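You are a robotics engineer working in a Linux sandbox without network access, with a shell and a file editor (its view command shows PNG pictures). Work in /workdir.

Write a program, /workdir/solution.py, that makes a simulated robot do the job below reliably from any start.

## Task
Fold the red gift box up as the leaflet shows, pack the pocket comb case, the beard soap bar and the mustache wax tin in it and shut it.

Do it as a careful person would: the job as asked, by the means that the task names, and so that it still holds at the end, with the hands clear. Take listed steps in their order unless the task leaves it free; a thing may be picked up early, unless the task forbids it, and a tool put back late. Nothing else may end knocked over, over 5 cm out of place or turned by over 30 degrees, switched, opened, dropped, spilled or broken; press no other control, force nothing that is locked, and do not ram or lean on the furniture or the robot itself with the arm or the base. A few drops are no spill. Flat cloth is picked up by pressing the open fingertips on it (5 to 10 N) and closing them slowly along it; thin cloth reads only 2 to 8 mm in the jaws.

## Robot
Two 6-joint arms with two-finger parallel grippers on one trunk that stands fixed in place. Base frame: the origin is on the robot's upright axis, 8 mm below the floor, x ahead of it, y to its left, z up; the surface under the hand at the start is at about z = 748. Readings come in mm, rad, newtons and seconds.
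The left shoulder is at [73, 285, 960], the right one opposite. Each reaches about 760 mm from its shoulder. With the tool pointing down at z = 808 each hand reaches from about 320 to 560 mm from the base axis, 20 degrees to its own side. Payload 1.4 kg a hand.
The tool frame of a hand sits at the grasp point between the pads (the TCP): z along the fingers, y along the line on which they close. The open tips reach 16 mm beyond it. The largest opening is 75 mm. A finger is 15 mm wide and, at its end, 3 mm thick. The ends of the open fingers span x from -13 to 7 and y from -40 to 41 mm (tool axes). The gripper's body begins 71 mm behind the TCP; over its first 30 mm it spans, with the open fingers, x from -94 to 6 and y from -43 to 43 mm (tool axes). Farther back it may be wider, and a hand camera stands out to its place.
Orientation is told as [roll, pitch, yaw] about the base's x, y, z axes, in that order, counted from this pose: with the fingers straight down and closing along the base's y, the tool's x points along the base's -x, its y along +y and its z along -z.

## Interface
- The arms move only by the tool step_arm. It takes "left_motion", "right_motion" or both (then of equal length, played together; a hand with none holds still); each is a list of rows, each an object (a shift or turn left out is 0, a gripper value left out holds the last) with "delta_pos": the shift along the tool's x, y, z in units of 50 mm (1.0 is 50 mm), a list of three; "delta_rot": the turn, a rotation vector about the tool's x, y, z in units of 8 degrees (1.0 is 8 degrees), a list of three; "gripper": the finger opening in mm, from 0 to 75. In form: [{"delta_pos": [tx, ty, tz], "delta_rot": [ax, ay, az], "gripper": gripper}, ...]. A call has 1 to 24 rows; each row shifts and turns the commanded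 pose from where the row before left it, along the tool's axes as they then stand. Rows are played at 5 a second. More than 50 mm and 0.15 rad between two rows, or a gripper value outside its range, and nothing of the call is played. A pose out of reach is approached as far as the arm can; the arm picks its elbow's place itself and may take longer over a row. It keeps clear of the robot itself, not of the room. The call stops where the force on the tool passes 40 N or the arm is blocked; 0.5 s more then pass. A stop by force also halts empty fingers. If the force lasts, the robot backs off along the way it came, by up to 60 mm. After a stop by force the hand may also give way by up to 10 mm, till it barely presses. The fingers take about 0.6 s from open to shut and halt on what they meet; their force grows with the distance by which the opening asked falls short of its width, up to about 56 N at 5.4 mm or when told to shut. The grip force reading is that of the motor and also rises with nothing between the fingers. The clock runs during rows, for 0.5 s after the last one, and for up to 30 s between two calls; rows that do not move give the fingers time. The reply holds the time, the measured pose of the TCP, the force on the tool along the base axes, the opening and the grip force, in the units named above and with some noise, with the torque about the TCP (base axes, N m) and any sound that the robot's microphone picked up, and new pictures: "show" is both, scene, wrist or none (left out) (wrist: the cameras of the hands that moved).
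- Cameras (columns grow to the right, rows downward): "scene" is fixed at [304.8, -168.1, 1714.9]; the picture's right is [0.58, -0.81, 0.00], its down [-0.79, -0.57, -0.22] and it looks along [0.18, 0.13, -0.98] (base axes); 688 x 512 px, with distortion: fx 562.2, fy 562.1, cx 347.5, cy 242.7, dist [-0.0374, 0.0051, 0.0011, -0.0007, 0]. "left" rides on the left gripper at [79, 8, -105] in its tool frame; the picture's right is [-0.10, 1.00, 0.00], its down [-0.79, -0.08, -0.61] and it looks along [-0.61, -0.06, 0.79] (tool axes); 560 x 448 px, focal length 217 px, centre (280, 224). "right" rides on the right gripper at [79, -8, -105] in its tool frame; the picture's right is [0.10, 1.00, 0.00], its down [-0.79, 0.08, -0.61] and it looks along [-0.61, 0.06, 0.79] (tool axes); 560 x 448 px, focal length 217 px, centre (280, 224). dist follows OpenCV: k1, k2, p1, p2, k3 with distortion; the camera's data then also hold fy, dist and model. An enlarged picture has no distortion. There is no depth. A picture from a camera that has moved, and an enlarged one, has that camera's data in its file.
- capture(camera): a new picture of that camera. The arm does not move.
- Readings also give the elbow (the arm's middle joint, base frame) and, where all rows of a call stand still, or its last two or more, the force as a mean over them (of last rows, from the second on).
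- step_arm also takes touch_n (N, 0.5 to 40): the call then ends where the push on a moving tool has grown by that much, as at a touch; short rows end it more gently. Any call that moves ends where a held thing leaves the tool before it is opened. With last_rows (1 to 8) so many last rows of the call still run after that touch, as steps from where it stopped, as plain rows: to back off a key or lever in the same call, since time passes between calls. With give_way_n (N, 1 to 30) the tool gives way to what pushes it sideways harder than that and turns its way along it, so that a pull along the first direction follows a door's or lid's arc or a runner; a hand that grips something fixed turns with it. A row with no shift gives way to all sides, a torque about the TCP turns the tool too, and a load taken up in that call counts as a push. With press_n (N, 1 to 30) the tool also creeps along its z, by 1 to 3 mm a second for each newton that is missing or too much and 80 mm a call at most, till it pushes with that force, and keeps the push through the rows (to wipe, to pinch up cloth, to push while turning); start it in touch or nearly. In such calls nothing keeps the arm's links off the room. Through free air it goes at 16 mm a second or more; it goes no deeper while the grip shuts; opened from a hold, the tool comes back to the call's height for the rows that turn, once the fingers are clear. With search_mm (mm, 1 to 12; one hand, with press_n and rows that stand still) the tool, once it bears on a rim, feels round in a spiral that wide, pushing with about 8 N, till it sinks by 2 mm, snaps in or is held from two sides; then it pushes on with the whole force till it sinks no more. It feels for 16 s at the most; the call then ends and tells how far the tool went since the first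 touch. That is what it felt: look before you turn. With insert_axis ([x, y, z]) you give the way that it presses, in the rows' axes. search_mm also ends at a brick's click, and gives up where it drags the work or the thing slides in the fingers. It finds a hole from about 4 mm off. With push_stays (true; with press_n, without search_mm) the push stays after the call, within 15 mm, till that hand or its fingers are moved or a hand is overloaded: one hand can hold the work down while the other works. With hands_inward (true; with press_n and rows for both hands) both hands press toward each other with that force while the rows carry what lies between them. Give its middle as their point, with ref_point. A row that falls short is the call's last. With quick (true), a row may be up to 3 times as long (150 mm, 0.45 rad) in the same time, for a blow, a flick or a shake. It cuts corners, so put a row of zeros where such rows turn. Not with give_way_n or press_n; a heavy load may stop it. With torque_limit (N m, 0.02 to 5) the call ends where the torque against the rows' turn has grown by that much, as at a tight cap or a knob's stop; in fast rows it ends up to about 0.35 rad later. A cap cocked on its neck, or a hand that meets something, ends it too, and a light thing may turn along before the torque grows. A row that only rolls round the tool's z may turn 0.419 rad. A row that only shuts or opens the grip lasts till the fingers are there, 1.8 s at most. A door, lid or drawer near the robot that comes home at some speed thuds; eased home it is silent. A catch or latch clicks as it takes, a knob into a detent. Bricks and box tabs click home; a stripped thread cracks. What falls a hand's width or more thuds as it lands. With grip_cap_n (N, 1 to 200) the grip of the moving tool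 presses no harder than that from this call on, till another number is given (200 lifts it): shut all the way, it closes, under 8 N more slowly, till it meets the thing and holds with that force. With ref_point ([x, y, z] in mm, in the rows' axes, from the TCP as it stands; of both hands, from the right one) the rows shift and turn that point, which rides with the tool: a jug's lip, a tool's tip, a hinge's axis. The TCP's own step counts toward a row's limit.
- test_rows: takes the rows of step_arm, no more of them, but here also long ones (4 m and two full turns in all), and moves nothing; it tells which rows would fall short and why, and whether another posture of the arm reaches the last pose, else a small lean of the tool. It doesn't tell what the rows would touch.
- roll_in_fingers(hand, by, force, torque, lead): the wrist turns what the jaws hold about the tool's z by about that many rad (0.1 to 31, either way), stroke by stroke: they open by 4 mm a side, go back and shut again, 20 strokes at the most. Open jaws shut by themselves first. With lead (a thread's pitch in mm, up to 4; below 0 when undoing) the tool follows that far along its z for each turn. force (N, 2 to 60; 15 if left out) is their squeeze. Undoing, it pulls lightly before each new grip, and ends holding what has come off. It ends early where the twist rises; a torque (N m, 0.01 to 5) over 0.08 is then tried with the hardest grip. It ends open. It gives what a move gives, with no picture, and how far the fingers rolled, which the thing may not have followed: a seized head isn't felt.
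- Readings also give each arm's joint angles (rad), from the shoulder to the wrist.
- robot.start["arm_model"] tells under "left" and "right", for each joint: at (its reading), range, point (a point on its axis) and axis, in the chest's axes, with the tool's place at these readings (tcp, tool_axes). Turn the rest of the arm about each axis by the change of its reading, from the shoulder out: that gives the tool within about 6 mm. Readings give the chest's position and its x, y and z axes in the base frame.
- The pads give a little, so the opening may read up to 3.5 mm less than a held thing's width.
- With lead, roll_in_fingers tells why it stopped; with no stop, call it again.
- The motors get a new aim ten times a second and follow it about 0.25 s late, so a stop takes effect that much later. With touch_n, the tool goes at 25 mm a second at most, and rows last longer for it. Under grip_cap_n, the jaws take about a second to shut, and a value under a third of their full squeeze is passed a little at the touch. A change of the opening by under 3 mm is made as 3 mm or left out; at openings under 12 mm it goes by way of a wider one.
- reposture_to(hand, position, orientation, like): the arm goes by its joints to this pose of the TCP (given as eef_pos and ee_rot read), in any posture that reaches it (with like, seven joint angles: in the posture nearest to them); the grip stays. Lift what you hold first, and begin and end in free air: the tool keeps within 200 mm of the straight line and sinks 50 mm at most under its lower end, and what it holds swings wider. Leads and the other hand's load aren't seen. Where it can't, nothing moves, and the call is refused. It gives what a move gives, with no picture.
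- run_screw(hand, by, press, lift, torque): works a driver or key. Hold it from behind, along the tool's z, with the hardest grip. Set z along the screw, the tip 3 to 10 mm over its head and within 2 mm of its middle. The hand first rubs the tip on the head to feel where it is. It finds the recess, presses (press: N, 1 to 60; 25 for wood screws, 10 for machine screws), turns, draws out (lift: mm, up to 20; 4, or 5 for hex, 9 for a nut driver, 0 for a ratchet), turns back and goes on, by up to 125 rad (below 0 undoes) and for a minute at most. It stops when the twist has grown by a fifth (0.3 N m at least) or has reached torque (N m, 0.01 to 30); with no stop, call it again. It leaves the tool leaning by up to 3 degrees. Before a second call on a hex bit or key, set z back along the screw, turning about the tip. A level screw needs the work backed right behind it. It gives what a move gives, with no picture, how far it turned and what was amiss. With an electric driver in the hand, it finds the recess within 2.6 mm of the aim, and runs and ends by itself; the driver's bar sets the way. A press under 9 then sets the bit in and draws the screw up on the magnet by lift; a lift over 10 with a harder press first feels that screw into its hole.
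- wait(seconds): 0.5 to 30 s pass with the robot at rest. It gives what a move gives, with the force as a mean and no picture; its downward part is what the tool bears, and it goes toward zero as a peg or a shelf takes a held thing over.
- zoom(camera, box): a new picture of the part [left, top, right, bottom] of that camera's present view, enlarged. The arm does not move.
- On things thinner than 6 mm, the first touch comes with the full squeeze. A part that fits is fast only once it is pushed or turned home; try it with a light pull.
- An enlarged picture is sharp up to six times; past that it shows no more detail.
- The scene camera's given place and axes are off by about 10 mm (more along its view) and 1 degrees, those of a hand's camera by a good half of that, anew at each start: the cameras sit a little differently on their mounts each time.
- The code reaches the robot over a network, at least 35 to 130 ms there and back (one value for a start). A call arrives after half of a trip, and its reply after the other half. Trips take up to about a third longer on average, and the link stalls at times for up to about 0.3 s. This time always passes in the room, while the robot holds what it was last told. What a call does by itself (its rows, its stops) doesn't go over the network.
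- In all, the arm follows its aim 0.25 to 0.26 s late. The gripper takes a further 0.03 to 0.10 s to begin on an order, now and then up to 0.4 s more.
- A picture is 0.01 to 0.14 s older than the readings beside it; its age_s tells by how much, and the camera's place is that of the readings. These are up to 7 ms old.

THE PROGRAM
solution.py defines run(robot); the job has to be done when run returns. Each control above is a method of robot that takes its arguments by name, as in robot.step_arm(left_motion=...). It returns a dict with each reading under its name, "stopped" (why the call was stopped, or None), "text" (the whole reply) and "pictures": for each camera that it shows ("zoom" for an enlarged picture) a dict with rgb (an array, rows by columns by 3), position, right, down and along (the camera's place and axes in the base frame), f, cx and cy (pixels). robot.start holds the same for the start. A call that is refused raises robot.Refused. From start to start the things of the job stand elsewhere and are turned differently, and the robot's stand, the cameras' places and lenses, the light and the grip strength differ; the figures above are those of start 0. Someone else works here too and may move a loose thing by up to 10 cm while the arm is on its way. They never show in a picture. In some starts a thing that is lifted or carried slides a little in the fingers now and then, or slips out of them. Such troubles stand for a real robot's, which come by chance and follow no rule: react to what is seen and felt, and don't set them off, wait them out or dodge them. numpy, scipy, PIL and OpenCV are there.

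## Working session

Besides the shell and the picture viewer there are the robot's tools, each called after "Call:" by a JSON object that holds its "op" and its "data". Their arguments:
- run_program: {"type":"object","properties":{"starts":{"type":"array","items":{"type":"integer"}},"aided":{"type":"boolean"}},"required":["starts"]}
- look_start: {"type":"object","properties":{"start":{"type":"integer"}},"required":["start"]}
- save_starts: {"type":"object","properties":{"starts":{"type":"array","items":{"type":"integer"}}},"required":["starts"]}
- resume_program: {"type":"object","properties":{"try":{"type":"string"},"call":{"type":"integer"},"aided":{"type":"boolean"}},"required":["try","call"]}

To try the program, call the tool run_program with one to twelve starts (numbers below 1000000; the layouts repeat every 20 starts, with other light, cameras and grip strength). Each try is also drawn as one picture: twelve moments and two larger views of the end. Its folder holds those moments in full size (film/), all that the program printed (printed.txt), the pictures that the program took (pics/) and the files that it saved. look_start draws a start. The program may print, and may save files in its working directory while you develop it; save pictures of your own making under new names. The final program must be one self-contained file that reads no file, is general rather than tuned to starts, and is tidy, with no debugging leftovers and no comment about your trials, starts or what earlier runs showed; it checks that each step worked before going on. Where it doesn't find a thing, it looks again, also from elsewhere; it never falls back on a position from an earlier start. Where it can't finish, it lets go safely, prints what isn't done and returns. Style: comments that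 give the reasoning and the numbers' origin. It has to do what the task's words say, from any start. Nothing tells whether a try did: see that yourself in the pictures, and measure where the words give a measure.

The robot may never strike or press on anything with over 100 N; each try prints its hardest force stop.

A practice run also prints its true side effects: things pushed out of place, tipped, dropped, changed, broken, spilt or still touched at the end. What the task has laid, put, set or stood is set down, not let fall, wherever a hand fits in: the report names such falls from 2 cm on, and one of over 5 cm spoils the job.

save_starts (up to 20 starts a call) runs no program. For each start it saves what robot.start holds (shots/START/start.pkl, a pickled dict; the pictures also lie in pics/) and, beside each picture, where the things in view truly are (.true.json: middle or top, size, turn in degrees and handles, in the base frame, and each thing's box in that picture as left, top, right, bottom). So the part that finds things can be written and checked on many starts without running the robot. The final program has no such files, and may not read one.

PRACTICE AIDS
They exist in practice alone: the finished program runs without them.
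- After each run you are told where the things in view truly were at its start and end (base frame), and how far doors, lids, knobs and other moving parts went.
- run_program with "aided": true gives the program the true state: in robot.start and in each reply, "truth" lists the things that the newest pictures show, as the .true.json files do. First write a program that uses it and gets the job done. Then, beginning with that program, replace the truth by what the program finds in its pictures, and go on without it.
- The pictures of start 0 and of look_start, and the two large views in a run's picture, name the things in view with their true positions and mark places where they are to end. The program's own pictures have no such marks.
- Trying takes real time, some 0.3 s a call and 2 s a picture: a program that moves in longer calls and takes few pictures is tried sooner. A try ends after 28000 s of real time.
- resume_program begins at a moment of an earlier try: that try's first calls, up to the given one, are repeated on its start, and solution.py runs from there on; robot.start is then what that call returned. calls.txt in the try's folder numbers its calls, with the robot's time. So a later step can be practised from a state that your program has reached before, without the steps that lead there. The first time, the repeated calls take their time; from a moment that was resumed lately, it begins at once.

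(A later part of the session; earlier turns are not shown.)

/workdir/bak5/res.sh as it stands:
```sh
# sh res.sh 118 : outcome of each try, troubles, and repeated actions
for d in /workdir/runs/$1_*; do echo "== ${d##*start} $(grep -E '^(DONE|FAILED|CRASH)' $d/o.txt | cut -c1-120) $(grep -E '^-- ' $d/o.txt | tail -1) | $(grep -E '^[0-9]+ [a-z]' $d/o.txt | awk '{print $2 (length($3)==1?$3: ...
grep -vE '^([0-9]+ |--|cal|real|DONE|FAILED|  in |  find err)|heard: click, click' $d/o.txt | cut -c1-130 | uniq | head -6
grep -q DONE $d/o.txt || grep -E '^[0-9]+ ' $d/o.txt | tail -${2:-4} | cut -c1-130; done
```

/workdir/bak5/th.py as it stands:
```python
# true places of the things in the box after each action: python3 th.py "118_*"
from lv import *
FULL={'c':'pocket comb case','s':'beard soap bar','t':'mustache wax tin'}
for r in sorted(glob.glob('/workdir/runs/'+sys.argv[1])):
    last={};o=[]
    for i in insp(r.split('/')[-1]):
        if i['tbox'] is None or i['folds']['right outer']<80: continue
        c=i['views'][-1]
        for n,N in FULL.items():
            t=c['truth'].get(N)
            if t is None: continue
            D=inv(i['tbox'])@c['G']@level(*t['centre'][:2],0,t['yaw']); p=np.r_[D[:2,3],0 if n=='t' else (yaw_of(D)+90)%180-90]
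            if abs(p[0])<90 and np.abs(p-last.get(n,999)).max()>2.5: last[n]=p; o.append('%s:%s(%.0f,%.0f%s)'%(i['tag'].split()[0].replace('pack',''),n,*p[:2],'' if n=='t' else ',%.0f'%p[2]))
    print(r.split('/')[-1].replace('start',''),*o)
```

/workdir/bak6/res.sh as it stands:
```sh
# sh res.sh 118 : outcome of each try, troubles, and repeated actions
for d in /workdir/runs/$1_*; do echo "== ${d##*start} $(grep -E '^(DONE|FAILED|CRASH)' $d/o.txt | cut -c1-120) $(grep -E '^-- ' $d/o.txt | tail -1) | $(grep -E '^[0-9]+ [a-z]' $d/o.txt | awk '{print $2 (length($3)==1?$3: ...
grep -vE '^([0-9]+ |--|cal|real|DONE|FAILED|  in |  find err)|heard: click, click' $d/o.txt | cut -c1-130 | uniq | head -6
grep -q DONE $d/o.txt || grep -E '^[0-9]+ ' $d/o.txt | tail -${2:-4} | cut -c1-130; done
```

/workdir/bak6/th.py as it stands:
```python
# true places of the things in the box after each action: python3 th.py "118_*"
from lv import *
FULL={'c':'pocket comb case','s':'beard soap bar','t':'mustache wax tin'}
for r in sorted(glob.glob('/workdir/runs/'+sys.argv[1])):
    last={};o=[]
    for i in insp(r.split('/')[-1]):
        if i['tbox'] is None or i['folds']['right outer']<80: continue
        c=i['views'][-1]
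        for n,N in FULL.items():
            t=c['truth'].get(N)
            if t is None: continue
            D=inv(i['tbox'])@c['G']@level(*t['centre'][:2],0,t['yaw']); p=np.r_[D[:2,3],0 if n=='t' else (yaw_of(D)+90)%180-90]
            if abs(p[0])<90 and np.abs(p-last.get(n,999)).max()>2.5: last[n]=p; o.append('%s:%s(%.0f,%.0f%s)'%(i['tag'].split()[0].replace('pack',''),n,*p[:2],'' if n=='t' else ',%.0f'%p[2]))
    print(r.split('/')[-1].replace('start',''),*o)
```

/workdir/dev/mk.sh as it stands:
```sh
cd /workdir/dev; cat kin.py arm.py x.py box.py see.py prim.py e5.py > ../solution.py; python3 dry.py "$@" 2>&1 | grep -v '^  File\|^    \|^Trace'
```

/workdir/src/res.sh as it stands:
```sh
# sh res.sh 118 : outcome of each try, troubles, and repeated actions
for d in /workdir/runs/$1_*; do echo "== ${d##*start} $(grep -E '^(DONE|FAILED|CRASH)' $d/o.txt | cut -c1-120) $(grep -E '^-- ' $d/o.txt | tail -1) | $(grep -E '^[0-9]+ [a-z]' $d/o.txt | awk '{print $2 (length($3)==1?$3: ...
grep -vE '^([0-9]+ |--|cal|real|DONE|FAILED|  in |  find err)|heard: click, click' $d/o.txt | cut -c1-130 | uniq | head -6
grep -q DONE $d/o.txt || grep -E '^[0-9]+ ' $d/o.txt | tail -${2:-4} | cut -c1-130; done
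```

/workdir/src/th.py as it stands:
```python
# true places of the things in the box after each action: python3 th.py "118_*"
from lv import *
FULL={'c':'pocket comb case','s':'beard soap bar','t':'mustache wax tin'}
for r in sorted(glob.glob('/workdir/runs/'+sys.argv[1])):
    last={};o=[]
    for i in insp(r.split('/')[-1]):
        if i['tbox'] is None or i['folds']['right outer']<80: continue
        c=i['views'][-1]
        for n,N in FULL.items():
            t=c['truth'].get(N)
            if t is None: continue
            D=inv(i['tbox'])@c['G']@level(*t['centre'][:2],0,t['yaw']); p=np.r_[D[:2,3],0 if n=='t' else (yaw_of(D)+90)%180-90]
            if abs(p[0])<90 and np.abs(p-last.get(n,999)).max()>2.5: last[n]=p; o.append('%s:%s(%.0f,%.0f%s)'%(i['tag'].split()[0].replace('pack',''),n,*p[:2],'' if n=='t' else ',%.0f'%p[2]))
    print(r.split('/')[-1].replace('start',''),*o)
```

Call:
{"op": "run_program", "data": {"starts": [100,106,108], "aided": true}}

```text
start 100: the program ran to its end; ended at 2604 s after 1313 calls; force stops 0; side effects: none; picture: runs/128_start100/film.png
truly, at the start (base frame, mm): red gift box middle [396.0, -114.0, 745.0], turned -63.0 degrees; pocket comb case middle [626.0, -272.0, 752.0], turned -112.0 degrees; red gift box inside top [400.0, -112.0, 746.0], turned -63.0 degrees; beard soap bar middle [349.0, -385.0, 754.0], turned 56.0 degrees; mustache wax tin middle [573.0, 156.0, 753.0], turned 122.0 degrees; red gift box left wall top middle [330.0, 19.0, 745.0], turned to 0.0 degrees (shut 90.0, open 0.0); red gift box left inner wall middle [316.0, 47.0, 745.0], turned to 0.0 degrees (shut 90.0, open 0.0); red gift box left front ear middle [272.0, -52.0, 745.0], turned to -0.0 degrees (shut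 90.0, open 0.0); red gift box left outer wall middle [344.0, -9.0, 745.0], turned to -0.0 degrees (shut 90.0, open 0.0); red gift box right front ear middle [371.0, -250.0, 745.0], turned to -0.0 degrees (shut 90.0, open 0.0); red gift box left back ear middle [421.0, 22.0, 745.0], turned to 0.0 degrees (shut 90.0, open 0.0); red gift box right wall top middle [462.0, -247.0, 745.0], turned to 0.0 degrees (shut 90.0, open 0.0); red gift box right outer wall middle [448.0, -219.0, 745.0], turned to -0.0 degrees (shut 90.0, open 0.0); red gift box front wall middle [320.0, -152.0, 745.0], turned to 0.0 degrees (shut 90.0, open 0.0); red gift box right inner wall middle [476.0, -275.0, 745.0], turned to 0.0 degrees (shut 90.0, open 0.0); red gift box back wall middle [472.0, -76.0, 745.0], turned to -0.0 degrees (shut 90.0, open 0.0)
truly, at the end (base frame, mm): red gift box middle [396.0, -4.0, 745.0], turned -94.0 degrees; pocket comb case middle [372.0, -19.0, 754.0], turned -95.0 degrees; red gift box inside top [400.0, -5.0, 746.0], turned -94.0 degrees; mustache wax tin middle [419.0, 37.0, 755.0], turned 180.0 degrees; red gift box left wall top middle [403.0, 82.0, 803.0], turned to 96.7 degrees (shut 90.0, open 0.0); red gift box right wall top middle [390.0, -90.0, 803.0], turned to 95.7 degrees (shut 90.0, open 0.0); red gift box left front ear middle [371.0, 84.0, 773.0], turned to 89.5 degrees (shut 90.0, open 0.0); red gift box left outer wall middle [403.0, 84.0, 775.0], turned to 89.6 degrees (shut 90.0, open 0.0); red gift box right outer wall middle [390.0, -93.0, 775.0], turned to 89.6 degrees (shut 90.0, open 0.0); red gift box left inner wall middle [402.0, 79.0, 774.0], turned to 83.6 degrees (shut 90.0, open 0.0); red gift box left lid wing middle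 [401.0, 75.0, 780.0], turned to 92.4 degrees (shut 90.0, open 0.0); red gift box right lid wing middle [390.0, -85.0, 780.0], turned to 88.4 degrees (shut 90.0, open 0.0); red gift box right inner wall middle [390.0, -88.0, 774.0], turned to 84.2 degrees (shut 90.0, open 0.0); red gift box right back ear middle [421.0, -93.0, 772.0], turned to 89.5 degrees (shut 90.0, open 0.0); red gift box left back ear middle [433.0, 79.0, 772.0], turned to 89.5 degrees (shut 90.0, open 0.0); red gift box front wall middle [340.0, 0.0, 774.0], turned to 89.3 degrees (shut 90.0, open 0.0)
truly, parts that move: red gift box left wall top turns from 90 (shut) to 0 (open) degrees: 0 at the start, -0.6 to 103.3 on the way, 96.7 at the end; red gift box left inner wall turns from 90 (shut) to 0 (open) degrees: 0 at the start, 0 to 106.7 on the way, 83.6 at the end; red gift box left front ear turns from 90 (shut) to 0 (open) degrees: -0 at the start, -30 to 156.3 on the way, 89.5 at the end; red gift box left outer wall turns from 90 (shut) to 0 (open) degrees: -0 at the start, -0.1 to 90.5 on the way, 89.6 at the end; red gift box right front ear turns from 90 (shut) to 0 (open) degrees: -0 at the start, -32.3 to 157.5 on the way, 89.5 at the end; red gift box left back ear turns from 90 (shut) to 0 (open) degrees: 0 at the start, -29.1 to 159 on the way, 89.5 at the end; red gift box right wall top turns from 90 (shut) to 0 (open) degrees: 0 at the start, -0.2 to 102.9 on the way, 95.7 at the end; red gift box right outer wall turns from 90 (shut) to 0 (open) degrees: -0 at the start, -2 to 90.5 on the way, 89.6 at the end

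start 106: the program ran to its end; ended at 1821 s after 1057 calls; force stops 0; side effects: none; picture: runs/128_start106/film.png
truly, at the start (base frame, mm): red gift box middle [292.0, -52.0, 738.0], turned -46.0 degrees; pocket comb case middle [551.0, -173.0, 745.0], turned 141.0 degrees; red gift box inside top [295.0, -49.0, 739.0], turned -46.0 degrees; beard soap bar middle [529.0, -365.0, 747.0], turned -5.0 degrees; mustache wax tin middle [248.0, 356.0, 746.0], turned -156.0 degrees; red gift box right front ear middle [309.0, -190.0, 738.0], turned to -0.0 degrees (shut 90.0, open 0.0); red gift box left back ear middle [276.0, 85.0, 738.0], turned to 0.0 degrees (shut 90.0, open 0.0); red gift box left lid wing middle [345.0, 139.0, 738.0], turned to 0.0 degrees (shut 90.0, open 0.0); red gift box right wall top middle [396.0, -159.0, 738.0], turned to 0.0 degrees (shut 90.0, open 0.0); red gift box right outer wall middle [374.0, -137.0, 738.0], turned to -0.0 degrees (shut 90.0, open 0.0); red gift box right inner wall middle [417.0, -182.0, 738.0], turned to 0.0 degrees (shut 90.0, open 0.0); red gift box back wall middle [354.0, 7.0, 738.0], turned to -0.0 degrees (shut 90.0, open 0.0); red gift box lid middle [414.0, 65.0, 738.0], turned to -0.0 degrees (shut 90.0, open 0.0); red gift box left outer wall middle [211.0, 33.0, 738.0], turned to -0.0 degrees (shut 90.0, open 0.0); red gift box right back ear middle [429.0, -74.0, 738.0], turned to 0.0 degrees (shut 90.0, open 0.0); red gift box front wall middle [231.0, -111.0, 738.0], turned to 0.0 degrees (shut 90.0, open 0.0)
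truly, at the end (base frame, mm): red gift box middle [395.0, 3.0, 738.0], turned -90.0 degrees; pocket comb case middle [379.0, -16.0, 747.0], turned -95.0 degrees; red gift box inside top [399.0, 3.0, 739.0], turned -90.0 degrees; beard soap bar middle [421.0, -32.0, 749.0], turned 88.0 degrees; red gift box left wall top middle [396.0, 90.0, 796.0], turned to 96.2 degrees (shut 90.0, open 0.0); red gift box right wall top middle [395.0, -83.0, 796.0], turned to 95.6 degrees (shut 90.0, open 0.0); red gift box left outer wall middle [396.0, 92.0, 767.0], turned to 89.6 degrees (shut 90.0, open 0.0); red gift box right outer wall middle [395.0, -85.0, 767.0], turned to 89.6 degrees (shut 90.0, open 0.0); red gift box left lid wing middle [395.0, 84.0, 772.0], turned to 89.4 degrees (shut 90.0, open 0.0); red gift box left inner wall middle [396.0, 87.0, 767.0], turned to 84.0 degrees (shut 90.0, open 0.0); red gift box right lid wing middle [394.0, -77.0, 772.0], turned to 89.9 degrees (shut 90.0, open 0.0); red gift box right inner wall middle [395.0, -80.0, 767.0], turned to 84.3 degrees (shut 90.0, open 0.0); red gift box left back ear middle [427.0, 89.0, 765.0], turned to 90.0 degrees (shut 90.0, open 0.0); red gift box right back ear middle [426.0, -83.0, 765.0], turned to 89.5 degrees (shut 90.0, open 0.0); red gift box lid middle [395.0, 3.0, 794.0], turned to 91.0 degrees (shut 90.0, open 0.0); red gift box front wall middle [339.0, 4.0, 767.0], turned to 89.2 degrees (shut 90.0, open 0.0)
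truly, parts that move: red gift box right front ear turns from 90 (shut) to 0 (open) degrees: -0 at the start, -31.7 to 156.7 on the way, 89.5 at the end; red gift box left back ear turns from 90 (shut) to 0 (open) degrees: 0 at the start, -27.6 to 160.7 on the way, 90 at the end; red gift box left lid wing turns from 90 (shut) to 0 (open) degrees: 0 at the start, -0.2 to 151.3 on the way, 89.4 at the end; red gift box right wall top turns from 90 (shut) to 0 (open) degrees: 0 at the start, -0.2 to 103.5 on the way, 95.6 at the end; red gift box right outer wall turns from 90 (shut) to 0 (open) degrees: -0 at the start, -0.9 to 90.5 on the way, 89.6 at the end; red gift box right inner wall turns from 90 (shut) to 0 (open) degrees: 0 at the start, 0 to 109 on the way, 84.3 at the end; red gift box back wall turns from 90 (shut) to 0 (open) degrees: -0 at the start, -0 to 152.3 on the way, 91.2 at the end; red gift box lid turns from 90 (shut) to 0 (open) degrees: -0 at the start, -4 to 91 on the way, 91 at the end

start 108: the program ran to its end; ended at 1910 s after 1114 calls; force stops 0; side effects: none; picture: runs/128_start108/film.png
truly, at the start (base frame, mm): red gift box middle [429.0, -61.0, 743.0], turned -110.0 degrees; pocket comb case middle [557.0, -470.0, 750.0], turned -111.0 degrees; red gift box inside top [433.0, -62.0, 744.0], turned -110.0 degrees; beard soap bar middle [263.0, -482.0, 752.0], turned 108.0 degrees; mustache wax tin middle [470.0, 219.0, 751.0], turned 149.0 degrees; red gift box front wall middle [349.0, -33.0, 743.0], turned to 0.0 degrees (shut 90.0, open 0.0); red gift box left front ear middle [387.0, 71.0, 743.0], turned to -0.0 degrees (shut 90.0, open 0.0); red gift box right front ear middle [313.0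, -137.0, 743.0], turned to -0.0 degrees (shut 90.0, open 0.0); red gift box left outer wall middle [468.0, 50.0, 743.0], turned to -0.0 degrees (shut 90.0, open 0.0); red gift box right inner wall middle [369.0, -230.0, 743.0], turned to 0.0 degrees (shut 90.0, open 0.0); red gift box left wall top middle [479.0, 79.0, 743.0], turned to 0.0 degrees (shut 90.0, open 0.0); red gift box right wall top middle [379.0, -201.0, 743.0], turned to 0.0 degrees (shut 90.0, open 0.0); red gift box left inner wall middle [489.0, 108.0, 743.0], turned to 0.0 degrees (shut 90.0, open 0.0); red gift box right outer wall middle [390.0, -172.0, 743.0], turned to -0.0 degrees (shut 90.0, open 0.0); red gift box right back ear middle [470.0, -193.0, 743.0], turned to 0.0 degrees (shut 90.0, open 0.0); red gift box back wall middle [509.0, -90.0, 743.0], turned to -0.0 degrees (shut 90.0, open 0.0)
truly, at the end (base frame, mm): red gift box middle [401.0, 3.0, 743.0], turned -91.0 degrees; red gift box inside top [405.0, 3.0, 744.0], turned -91.0 degrees; mustache wax tin middle [425.0, 44.0, 753.0], turned -119.0 degrees; red gift box left wall top middle [401.0, 89.0, 801.0], turned to 96.1 degrees (shut 90.0, open 0.0); red gift box right wall top middle [400.0, -84.0, 801.0], turned to 95.6 degrees (shut 90.0, open 0.0); red gift box left front ear middle [370.0, 89.0, 771.0], turned to 89.6 degrees (shut 90.0, open 0.0); red gift box left outer wall middle [401.0, 91.0, 773.0], turned to 89.6 degrees (shut 90.0, open 0.0); red gift box left inner wall middle [401.0, 86.0, 772.0], turned to 83.9 degrees (shut 90.0, open 0.0); red gift box right outer wall middle [400.0, -86.0, 773.0], turned to 89.6 degrees (shut 90.0, open 0.0); red gift box right lid wing middle [399.0, -77.0, 778.0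], turned to 90.1 degrees (shut 90.0, open 0.0); red gift box right back ear middle [431.0, -84.0, 770.0], turned to 89.5 degrees (shut 90.0, open 0.0); red gift box lid middle [401.0, 3.0, 799.0], turned to 91.0 degrees (shut 90.0, open 0.0); red gift box front wall middle [344.0, 3.0, 772.0], turned to 89.3 degrees (shut 90.0, open 0.0); red gift box tuck flap middle [346.0, 3.0, 771.0], turned to 88.6 degrees (shut 90.0, open 0.0); red gift box back wall middle [456.0, 2.0, 772.0], turned to 91.2 degrees (shut 90.0, open 0.0)
truly, parts that move: red gift box front wall turns from 90 (shut) to 0 (open) degrees: 0 at the start, 0 to 153 on the way, 89.3 at the end; red gift box left front ear turns from 90 (shut) to 0 (open) degrees: -0 at the start, -27.5 to 156.9 on the way, 89.6 at the end; red gift box right front ear turns from 90 (shut) to 0 (open) degrees: -0 at the start, -29.7 to 156 on the way, 89.5 at the end; red gift box left outer wall turns from 90 (shut) to 0 (open) degrees: -0 at the start, -0.1 to 90.5 on the way, 89.6 at the end; red gift box right inner wall turns from 90 (shut) to 0 (open) degrees: 0 at the start, -0.4 to 95.8 on the way, 84.2 at the end; red gift box left wall top turns from 90 (shut) to 0 (open) degrees: 0 at the start, -0.6 to 103.1 on the way, 96.1 at the end; red gift box right wall top turns from 90 (shut) to 0 (open) degrees: 0 at the start, -0.5 to 103.5 on the way, 95.6 at the end; red gift box left inner wall turns from 90 (shut) to 0 (open) degrees: 0 at the start, -0.5 to 105.7 on the way, 83.9 at the end
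```

```bash
cd /workdir/src; sh res.sh 128; python3 th.py "128*"; sed -n '/-- make_room/,$p' ../runs/128_start100/o.txt; for s in 100 108; do grep -E ' (tuck_in:[23]|fold_tuck:[12])' ../runs/128_start$s/trace.txt | cut -c1-175 | sed -E 's/ [LR][tiw]=[0-9.-]+//g' | tail -22; echo; done
```

```text
== 100 DONE -- shut_lid 1312 | packcx2 packsx2 
  !! 904 pack:11 stopped in row 6 (right hand): the held thing left the tool
pack the comb case: stopped in row 6 (right hand): the held thing left the tool; the commanded pose is now the measured one
  !! 1011 pack:7 stopped in row 4 (right hand): the held thing left the tool
pack the soap bar: stopped in row 4 (right hand): the held thing left the tool; the commanded pose is now the measured one
== 106 DONE -- shut_lid 1056 | 
== 108 DONE -- shut_lid 1113 | packcx2 
pack the comb case: the comb case had to be drawn within reach
128_100 :c(17,-27,-4) :s(37,22,1) :t(-42,18) ease_inward:c(17,-22,-1)
128_106 :c(17,-27,-10) :s(35,24,2) :t(-41,22) ease_inward:c(19,-16,-5) ease_inward:s(36,26,-2) ease_inward:t(-43,29)
128_108 :c(17,-29,11) :s(30,26,2) :s(34,28,3) :t(-41,18) ease_inward:c(16,-16,6) ease_inward:t(-41,24)
-- make_room_for_flaps 1169
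1189 fold_wing l sh0.69 Lw=93
1209 fold_wing r sh0.69 Rw=89
1241 fold_tuck r sh0.70 tk=76
-- fold_flaps 1241
1267 lower_lid r l=52 tk=75
1295 tuck_in r sh0.65 l=89 tk=85
1312 press_lid r sh0.56 l=90
-- shut_lid 1312
DONE
real 2592 s
  !! 1221 fold_tuck:18 stopped in row 11 (right hand): the held thing left the tool
1222 fold_tuck:18 R[  1.5  61.3 168.9] g4 F[ 0 -1  1]  l=-2.5 tk=86
1223 fold_tuck:19 
1224 fold_tuck:20 R[ -1.3   0.6 231.6] g0 F[ 0 -1  0]  l=1.5 tk=50
1229 fold_tuck:24 R[  0.6  31.6 204.4] g0 F[ 0 -1  0] box[-1.7  0.3  0.5]
1230 fold_tuck:26 R[  6.1  13.9 172.7] g0 F[-1  1  2] box[-1.7  0.3  0.5] l=6 tk=78
1231 fold_tuck:26 R[  4.8  17.4 142.7] g0 F[0 0 2] box[-1.9  0.4  0.7] l=4.8 tk=130
1232 fold_tuck:27 box[-1.9  0.4  0.7]
1233 fold_tuck:29 R[ -0.9  18.6 201.1] g0 F[ 0 -1 -1] box[-1.7  0.3  0.5] l=0.4 tk=77
1269 tuck_in:21 R[ -8.   78.5 111.5] g0 F[ 3 -3  0] 
1271 tuck_in:22 R[-8.6 71.6 20.2] g0 F[0 0 0] 
1273 tuck_in:23 L[ 43.6 -33.9 154.2] g71 F[ 0 -2  0] 
1278 tuck_in:24 L[  2.3 -31.4 120.8] g71 F[0 0 0] 
1279 tuck_in:25 R[-7.1 65.1 14.6] g0 F[-1  2 -1] 
1280 tuck_in:30 L[  4.2 -32.8  97.4] g65 F[-1  1 -1] R[-7.6 63.8 15.5] g0 F[-1  2  0]  l=59 tk=92
1281 tuck_in:30 L[  4.6 -25.9  98.7] g55 F[0 0 1] R[-7.6 63.8 15.5] g0 F[-1  3  0]  l=56 tk=110
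1282 tuck_in:30 L[  4.9 -18.3 100.3] g46 F[ 0 -1  1] R[-7.5 62.6 15.8] g0 F[0 3 0]  l=54 tk=129
1283 tuck_in:30 L[  3.8 -22.4  91.7] g42 F[ 1 -1  2] R[-7.3 62.8 15.8] g0 F[0 1 0]  l=56 tk=127
1284 tuck_in:30 L[  3.4 -25.6  83.4] g37 F[ 0 -1  2] R[-7.1 62.4 15.8] g0 F[1 2 2] box[ 0.  -2.3 -0.3] l=62 tk=129
1285 tuck_in:31 L[  3.8 -47.2  76.8] g55 F[ 1 -2  1] R[-7.4 64.6 15.7] g0 F[ 1 -1  0]  l=75 tk=101
1286 tuck_in:32 L[  4.1 -48.6  62.5] g54 F[0 0 2]  l=86 tk=93
1287 tuck_in:33 L[  5.9 -51.8 119.7] g54 F[ 0  1 -1] R[-10.3  80.3 107.4] g0 F[ 1 -2 -1] 

  !! 1024 fold_tuck:18 stopped in row 10 (right hand): the held thing left the tool
1025 fold_tuck:18 R[  1.1  62.8 169. ] g4 F[ 1  0 -1]  b=88 l=-4.3 tk=87
1026 fold_tuck:19 
1027 fold_tuck:20 R[ -1.2   0.5 232.5] g0 F[-2  0 -1]  b=90 l=1.6 tk=50
1031 fold_tuck:24 R[ -0.   30.7 206.1] g0 F[1 0 0] 
1032 fold_tuck:26 R[  5.7  14.1 172.7] g0 F[0 2 2]  l=5.8 tk=78
1033 fold_tuck:26 R[  4.5  19.5 145.3] g0 F[1 0 2]  l=4.1 tk=128
1034 fold_tuck:27 
1035 fold_tuck:29 R[ -0.5  18.6 202.8] g0 F[ 0 -1 -2]  l=0.7 tk=75
1071 tuck_in:21 R[ -6.1  78.  110.2] g0 F[ 1 -4 -1] 
1076 tuck_in:22 R[-6.3 70.6 18.4] g0 F[-1  2 -1] 
1078 tuck_in:23 L[ 43.9 -30.8 158.3] g70 F[1 0 0] 
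1083 tuck_in:24 L[  3.4 -29.6 121.4] g70 F[-1  1  0] 
1084 tuck_in:25 R[-6.8 66.3 17.8] g0 F[-1  4  0] 
1085 tuck_in:30 L[  4.3 -31.7  97.1] g64 F[-1  1  0] R[-7.5 63.9 17.5] g0 F[-1  3 -1]  l=57 tk=92
1086 tuck_in:30 L[  4.  -23.9  99.1] g55 F[ 0 -2  2] R[-7.4 63.7 17.4] g0 F[0 3 0]  l=54 tk=109
1087 tuck_in:30 L[  3.8 -16.7 101.1] g46 F[0 0 1] R[-7.6 62.9 17.3] g0 F[0 2 0]  l=51 tk=126
1088 tuck_in:30 L[  1.9 -22.2  92.1] g39 F[0 0 2] R[-6.4 63.2 17.4] g0 F[-1  1  0]  l=54
1089 tuck_in:30 L[  1.6 -22.9  85.8] g36 F[ 0 -1  1] R[-6.3 63.1 17.4] g0 F[ 0  0 -1]  l=59 tk=129
1090 tuck_in:31 L[  1.4 -46.2  79.3] g57 F[ 1 -1  2] R[-6.5 64.8 17.7] g0 F[-1  0 -1]  l=72 tk=102
1091 tuck_in:32 L[  2.6 -47.7  64. ] g57 F[-1  0  1]  l=84 tk=95
1092 tuck_in:33 L[  4.4 -50.8 120.1] g57 F[ 1 -1 -2] R[-6.  78.7 97.4] g0 F[ 0 -3 -1] 
```

```bash
cd /workdir/src; ls; wc -l p*.py; cat mk.sh; cat p8_job.py
```

```text
dev.py
dry.py
e.py
e2.py
e3.py
ed.py
ev.py
lv.py
mc.py
mg.py
mk.sh
p1_base.py
p2_arm.py
p3_box.py
p4a_see.py
p4b_measure.py
p4c_things.py
p5_bench.py
p6_fold.py
p7_pack.py
p8_job.py
pics.py
res.sh
sim.py
st.py
t.py
th.py
tk.sh
tm.py
tt.py
x.py
   125 p1_base.py
   252 p2_arm.py
   154 p3_box.py
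   248 p4a_see.py
   168 p4b_measure.py
    81 p4c_things.py
   217 p5_bench.py
   459 p6_fold.py
   252 p7_pack.py
   198 p8_job.py
    10 pics.py
  2164 total
# sh mk.sh [python lines appended]  -> dev build;  FINAL=1 sh mk.sh -> final build
cd /workdir/src; cat p[0-9]*.py > ../solution.py
[ -n "$FINAL" ] || { cat dev.py >> ../solution.py; echo "$*" >> ../solution.py; }
python3 -m py_compile ../solution.py
# ---------------------------------------------------------------------------- the job

class Job(Packer):
    """The order of the steps, each with its check.  A finished fold has to be within 5 degrees of square;
    a flap that is only lifted has to stand high enough for the next step's finger to get at it."""

    STATION = 391       # x of the box: nearer, the hand cameras meet the trunk; farther, the wrists meet their limits
    # The farthest that the hands get behind the box; the leading hand's side has u > 0.
    BEHIND = [(146, 200, 25), (295, 240, 62), (353, 227, 36), (-229, 158, 28)]

    def __init__(self, robot):
        super().__init__(robot)
        self.places = {}            # where each thing was last seen
        self.lead = 'right'         # the hand that works behind the box

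    def back_off(self):
        """After a stop: set down what is held, loosen the jaws and draw the hands back along their fingers."""
        if self.carrying:
            with suppress(Trouble):
                self.put_back()
        for hand in HANDS:
            here = self.here(hand)
            u, _, z = here.pose[:3, 3]
            if hand in self.way_out or z > 215 or (u > 220 and z > 100):
                continue
            loose = here._replace(jaws=min(75, self.arms[hand].width + 10))
            for way in -50 * here.pose[:3, 2] + (0, 0, 15), (10, 0, 40), (40, 0, 10):
                with suppress(Trouble):
                    self.go(hand, *[loose] * 3, beside(loose, *way), step=10, grip_cap_n=200)
                    break

    def get_clear(self):
        for _ in range(3):
            with suppress(Trouble):
                return self.withdraw()
            self.back_off()
        raise Failure('the hands cannot get clear of the box')

    def until(self, what, done, action, hand=None, tries=3, **expected):
        """Do the action, draw back and look, until the check passes.  expected: the folds it should leave."""
        for attempt in range(tries + 1):
            if done():
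                return
            if attempt == tries:
                raise Failure(f'could not {what}')
            try:
                action()
            except Trouble as trouble:
                print(f'{what}: {trouble}')
                self.back_off()
            self.get_clear()
            self.inspect({crease(hand, name): angle for name, angle in expected.items()})

    def bend(self, hand, action, least, tries=3, settle=False, **expected):
        """Repeat a fold until the first of the named panels keeps at least that angle."""
        def attempt():
            if settle:
                self.settle_box()
            action(hand)

        name = next(iter(expected))
        self.until(f'fold the {crease(hand, name)}', lambda: self.angle(hand, name) >= least, attempt,
                   hand, tries, **expected)

    def lock(self, hand, *names):
        """These creases stay square from now on, and are no longer measured."""
        self.locked |= {crease(hand, name) for name in names}
        self.folds.update(dict.fromkeys(self.locked, 90.))

    def slide(self, x=STATION, slack=8):
        """Bring the box square before the robot, its middle at that x."""
        goal = level(x, 0, self.box[2, 3], -90)
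        self.until('slide the box into place',
                   lambda: alike(self.box, goal, 15, .06) and abs(self.box[0, 3] - x) < slack,
                   lambda: self.drag(goal), tries=14)

    def farthest(self, wanted, points, hand='right'):
        """The x for the box, up to the wanted one, at which those points on that hand's side clear the leaflet."""
        while leaflet_room(self.leaflet, apply(level(wanted, 0, self.box[2, 3], -90) @ MIRROR[hand], points)) < 12:
            wanted -= 2
        return wanted

    def settle_box(self):
        """Put the box where the hands can work behind it, if the folding has shoved it away."""
        self.slide(self.farthest(385, np.vstack([self.edges(), self.BEHIND]), self.lead), slack=13)

    def clear_table(self):
        self.places = {name: self.find(name) for name in THINGS}
        for name in sorted(THINGS, key=lambda n: -abs(self.places[n][1, 3])):
            if self.in_the_way(name, self.places[name]):
                self.until(f'move the {name} aside', lambda: not self.in_the_way(name, self.locate(name)),
                           lambda: self.put_aside(name), tries=6)
        self.withdraw()

    def locate(self, name):
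        self.places[name] = self.find(name)
        return self.places[name]

    def lift_back_wall(self):
        self.lead = max('right', 'left', key=lambda hand: self.farthest(385, self.BEHIND, hand))
        self.slide(self.farthest(335, RIM))
        self.folding = True
        self.lift_wall('back')

    def lift_wall(self, wall):
        def attempt(hand):
            self.bend(hand, lambda h: self.pop_ear(h, wall), 22, tries=6, **{wall + '_ear': 33})
            self.raise_wall(hand, wall)

        self.bend(self.lead, attempt, 28, **{wall: 40, wall + '_ear': 36})
        self.until(f'flatten the {wall} ear', lambda: self.angle(self.lead, wall + '_ear') < 19,
                   lambda: self.flatten_ear(self.lead, wall), self.lead, **{wall + '_ear': 12})

    def lift_front_wall(self):
        # The front ear lies nearest to the trunk, so the box goes a little farther out for it.
        self.slide(self.farthest(self.STATION + 12, self.edges()), slack=7)
        self.lift_wall('front')

    def stand_long_walls(self):
        self.bend(self.lead, self.stand_back, 85, settle=True, back=92, back_ear=-4)
        self.bend(self.lead, self.stand_front, 85, settle=True, front=91, front_ear=-5)

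    def fold_ears(self):
        for hand in self.lead, OTHER[self.lead]:
            self.bend(hand, self.fold_back_ear, 85, settle=True, back_ear=93)
            self.bend(hand, self.fold_front_ear, 85, settle=True, front_ear=93)
        # Folding its ears may leave a wall leaning out.  They would then stand too high for the sides to close over.
        self.bend(self.lead, lambda hand: self.stand_back(hand, 94, 3), 85, settle=True, back=89)
        self.bend(self.lead, lambda hand: self.stand_front(hand, 94, 3), 85, settle=True, front=89)

    def fold_side(self, hand):
        clicks = self.clicks        # each side has two tabs
        self.slide()
        self.until(f'lift the {hand} side', lambda: self.side_lift(hand) > 22, lambda: self.pop_side(hand),
                   hand, 8, top=8, inner=24)
        self.bend(hand, self.raise_side, 35, outer=46, top=8, inner=33)
        self.until(f'latch the {hand} side', lambda: self.clicks >= clicks + 2, lambda: self.latch_side(hand),
                   hand, 4, outer=90, top=90, inner=90)
        self.lock(hand, 'outer', 'top', 'inner', 'front_ear', 'back_ear')

    def fold_left_side(self):
        self.fold_side('left')

    def fold_right_side(self):
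        self.fold_side('right')
        self.lock(None, 'front', 'back')

    def is_packed(self, name):
        self.locate(name)
        u, v, _ = np.abs(apply(self.in_box(name), thing_outline(name))).max(0)
        return u < 88 and v < 60

    def pack_things(self):
        self.slide()
        for name in THINGS:
            self.until(f'pack the {name}', lambda: self.is_packed(name), lambda: self.pack(name), tries=6)

    def make_room_for_flaps(self):
        def has_room(name):
            self.locate(name)
            return not self.crowding(name).any()

        for name in THINGS:     # setting one down may have shoved another one
            self.until(f'ease the {name} inward', lambda: has_room(name), lambda: self.ease_inward(name), tries=5)

    def fold_flaps(self):
        self.slide()
        for hand in HANDS:
            self.bend(hand, self.fold_wing, 85, wing=92)
        self.bend('right', self.fold_tuck, 60, tuck=73)

    def shut_lid(self):
        def attempt():      # with its flap outside the box, the lid springs back to 55 degrees or less
            self.bend('right', self.tuck_in, 62, tries=4, lid=78, tuck=95)
            self.press_lid('right')

        self.slide()
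        self.bend('right', self.lower_lid, 38, lid=48, tuck=73)
        for hand in HANDS:
            self.lock(hand, 'wing')
        self.until('press the lid home', lambda: self.lid_home and self.folds['lid'] > 85, attempt, lid=90)

    STEPS = ('calibrate', 'clear_table', 'lift_back_wall', 'lift_front_wall', 'stand_long_walls', 'fold_ears',
             'fold_left_side', 'fold_right_side', 'pack_things', 'make_room_for_flaps', 'fold_flaps', 'shut_lid')


def run(robot):
    job = Job(robot)
    for number, step in enumerate(job.STEPS):
        try:
            getattr(job, step)()
        except (Trouble, Failure, ValueError, cv2.error) as reason:     # the last two: a picture too poor to fit
            print(f'Stopped: {reason}.  Not done:', ', '.join(job.STEPS[number:]).replace('_', ' '))
            with suppress(Failure):
                job.back_off()
                job.get_clear()
            return
    print('The box is folded, packed and shut.')
```

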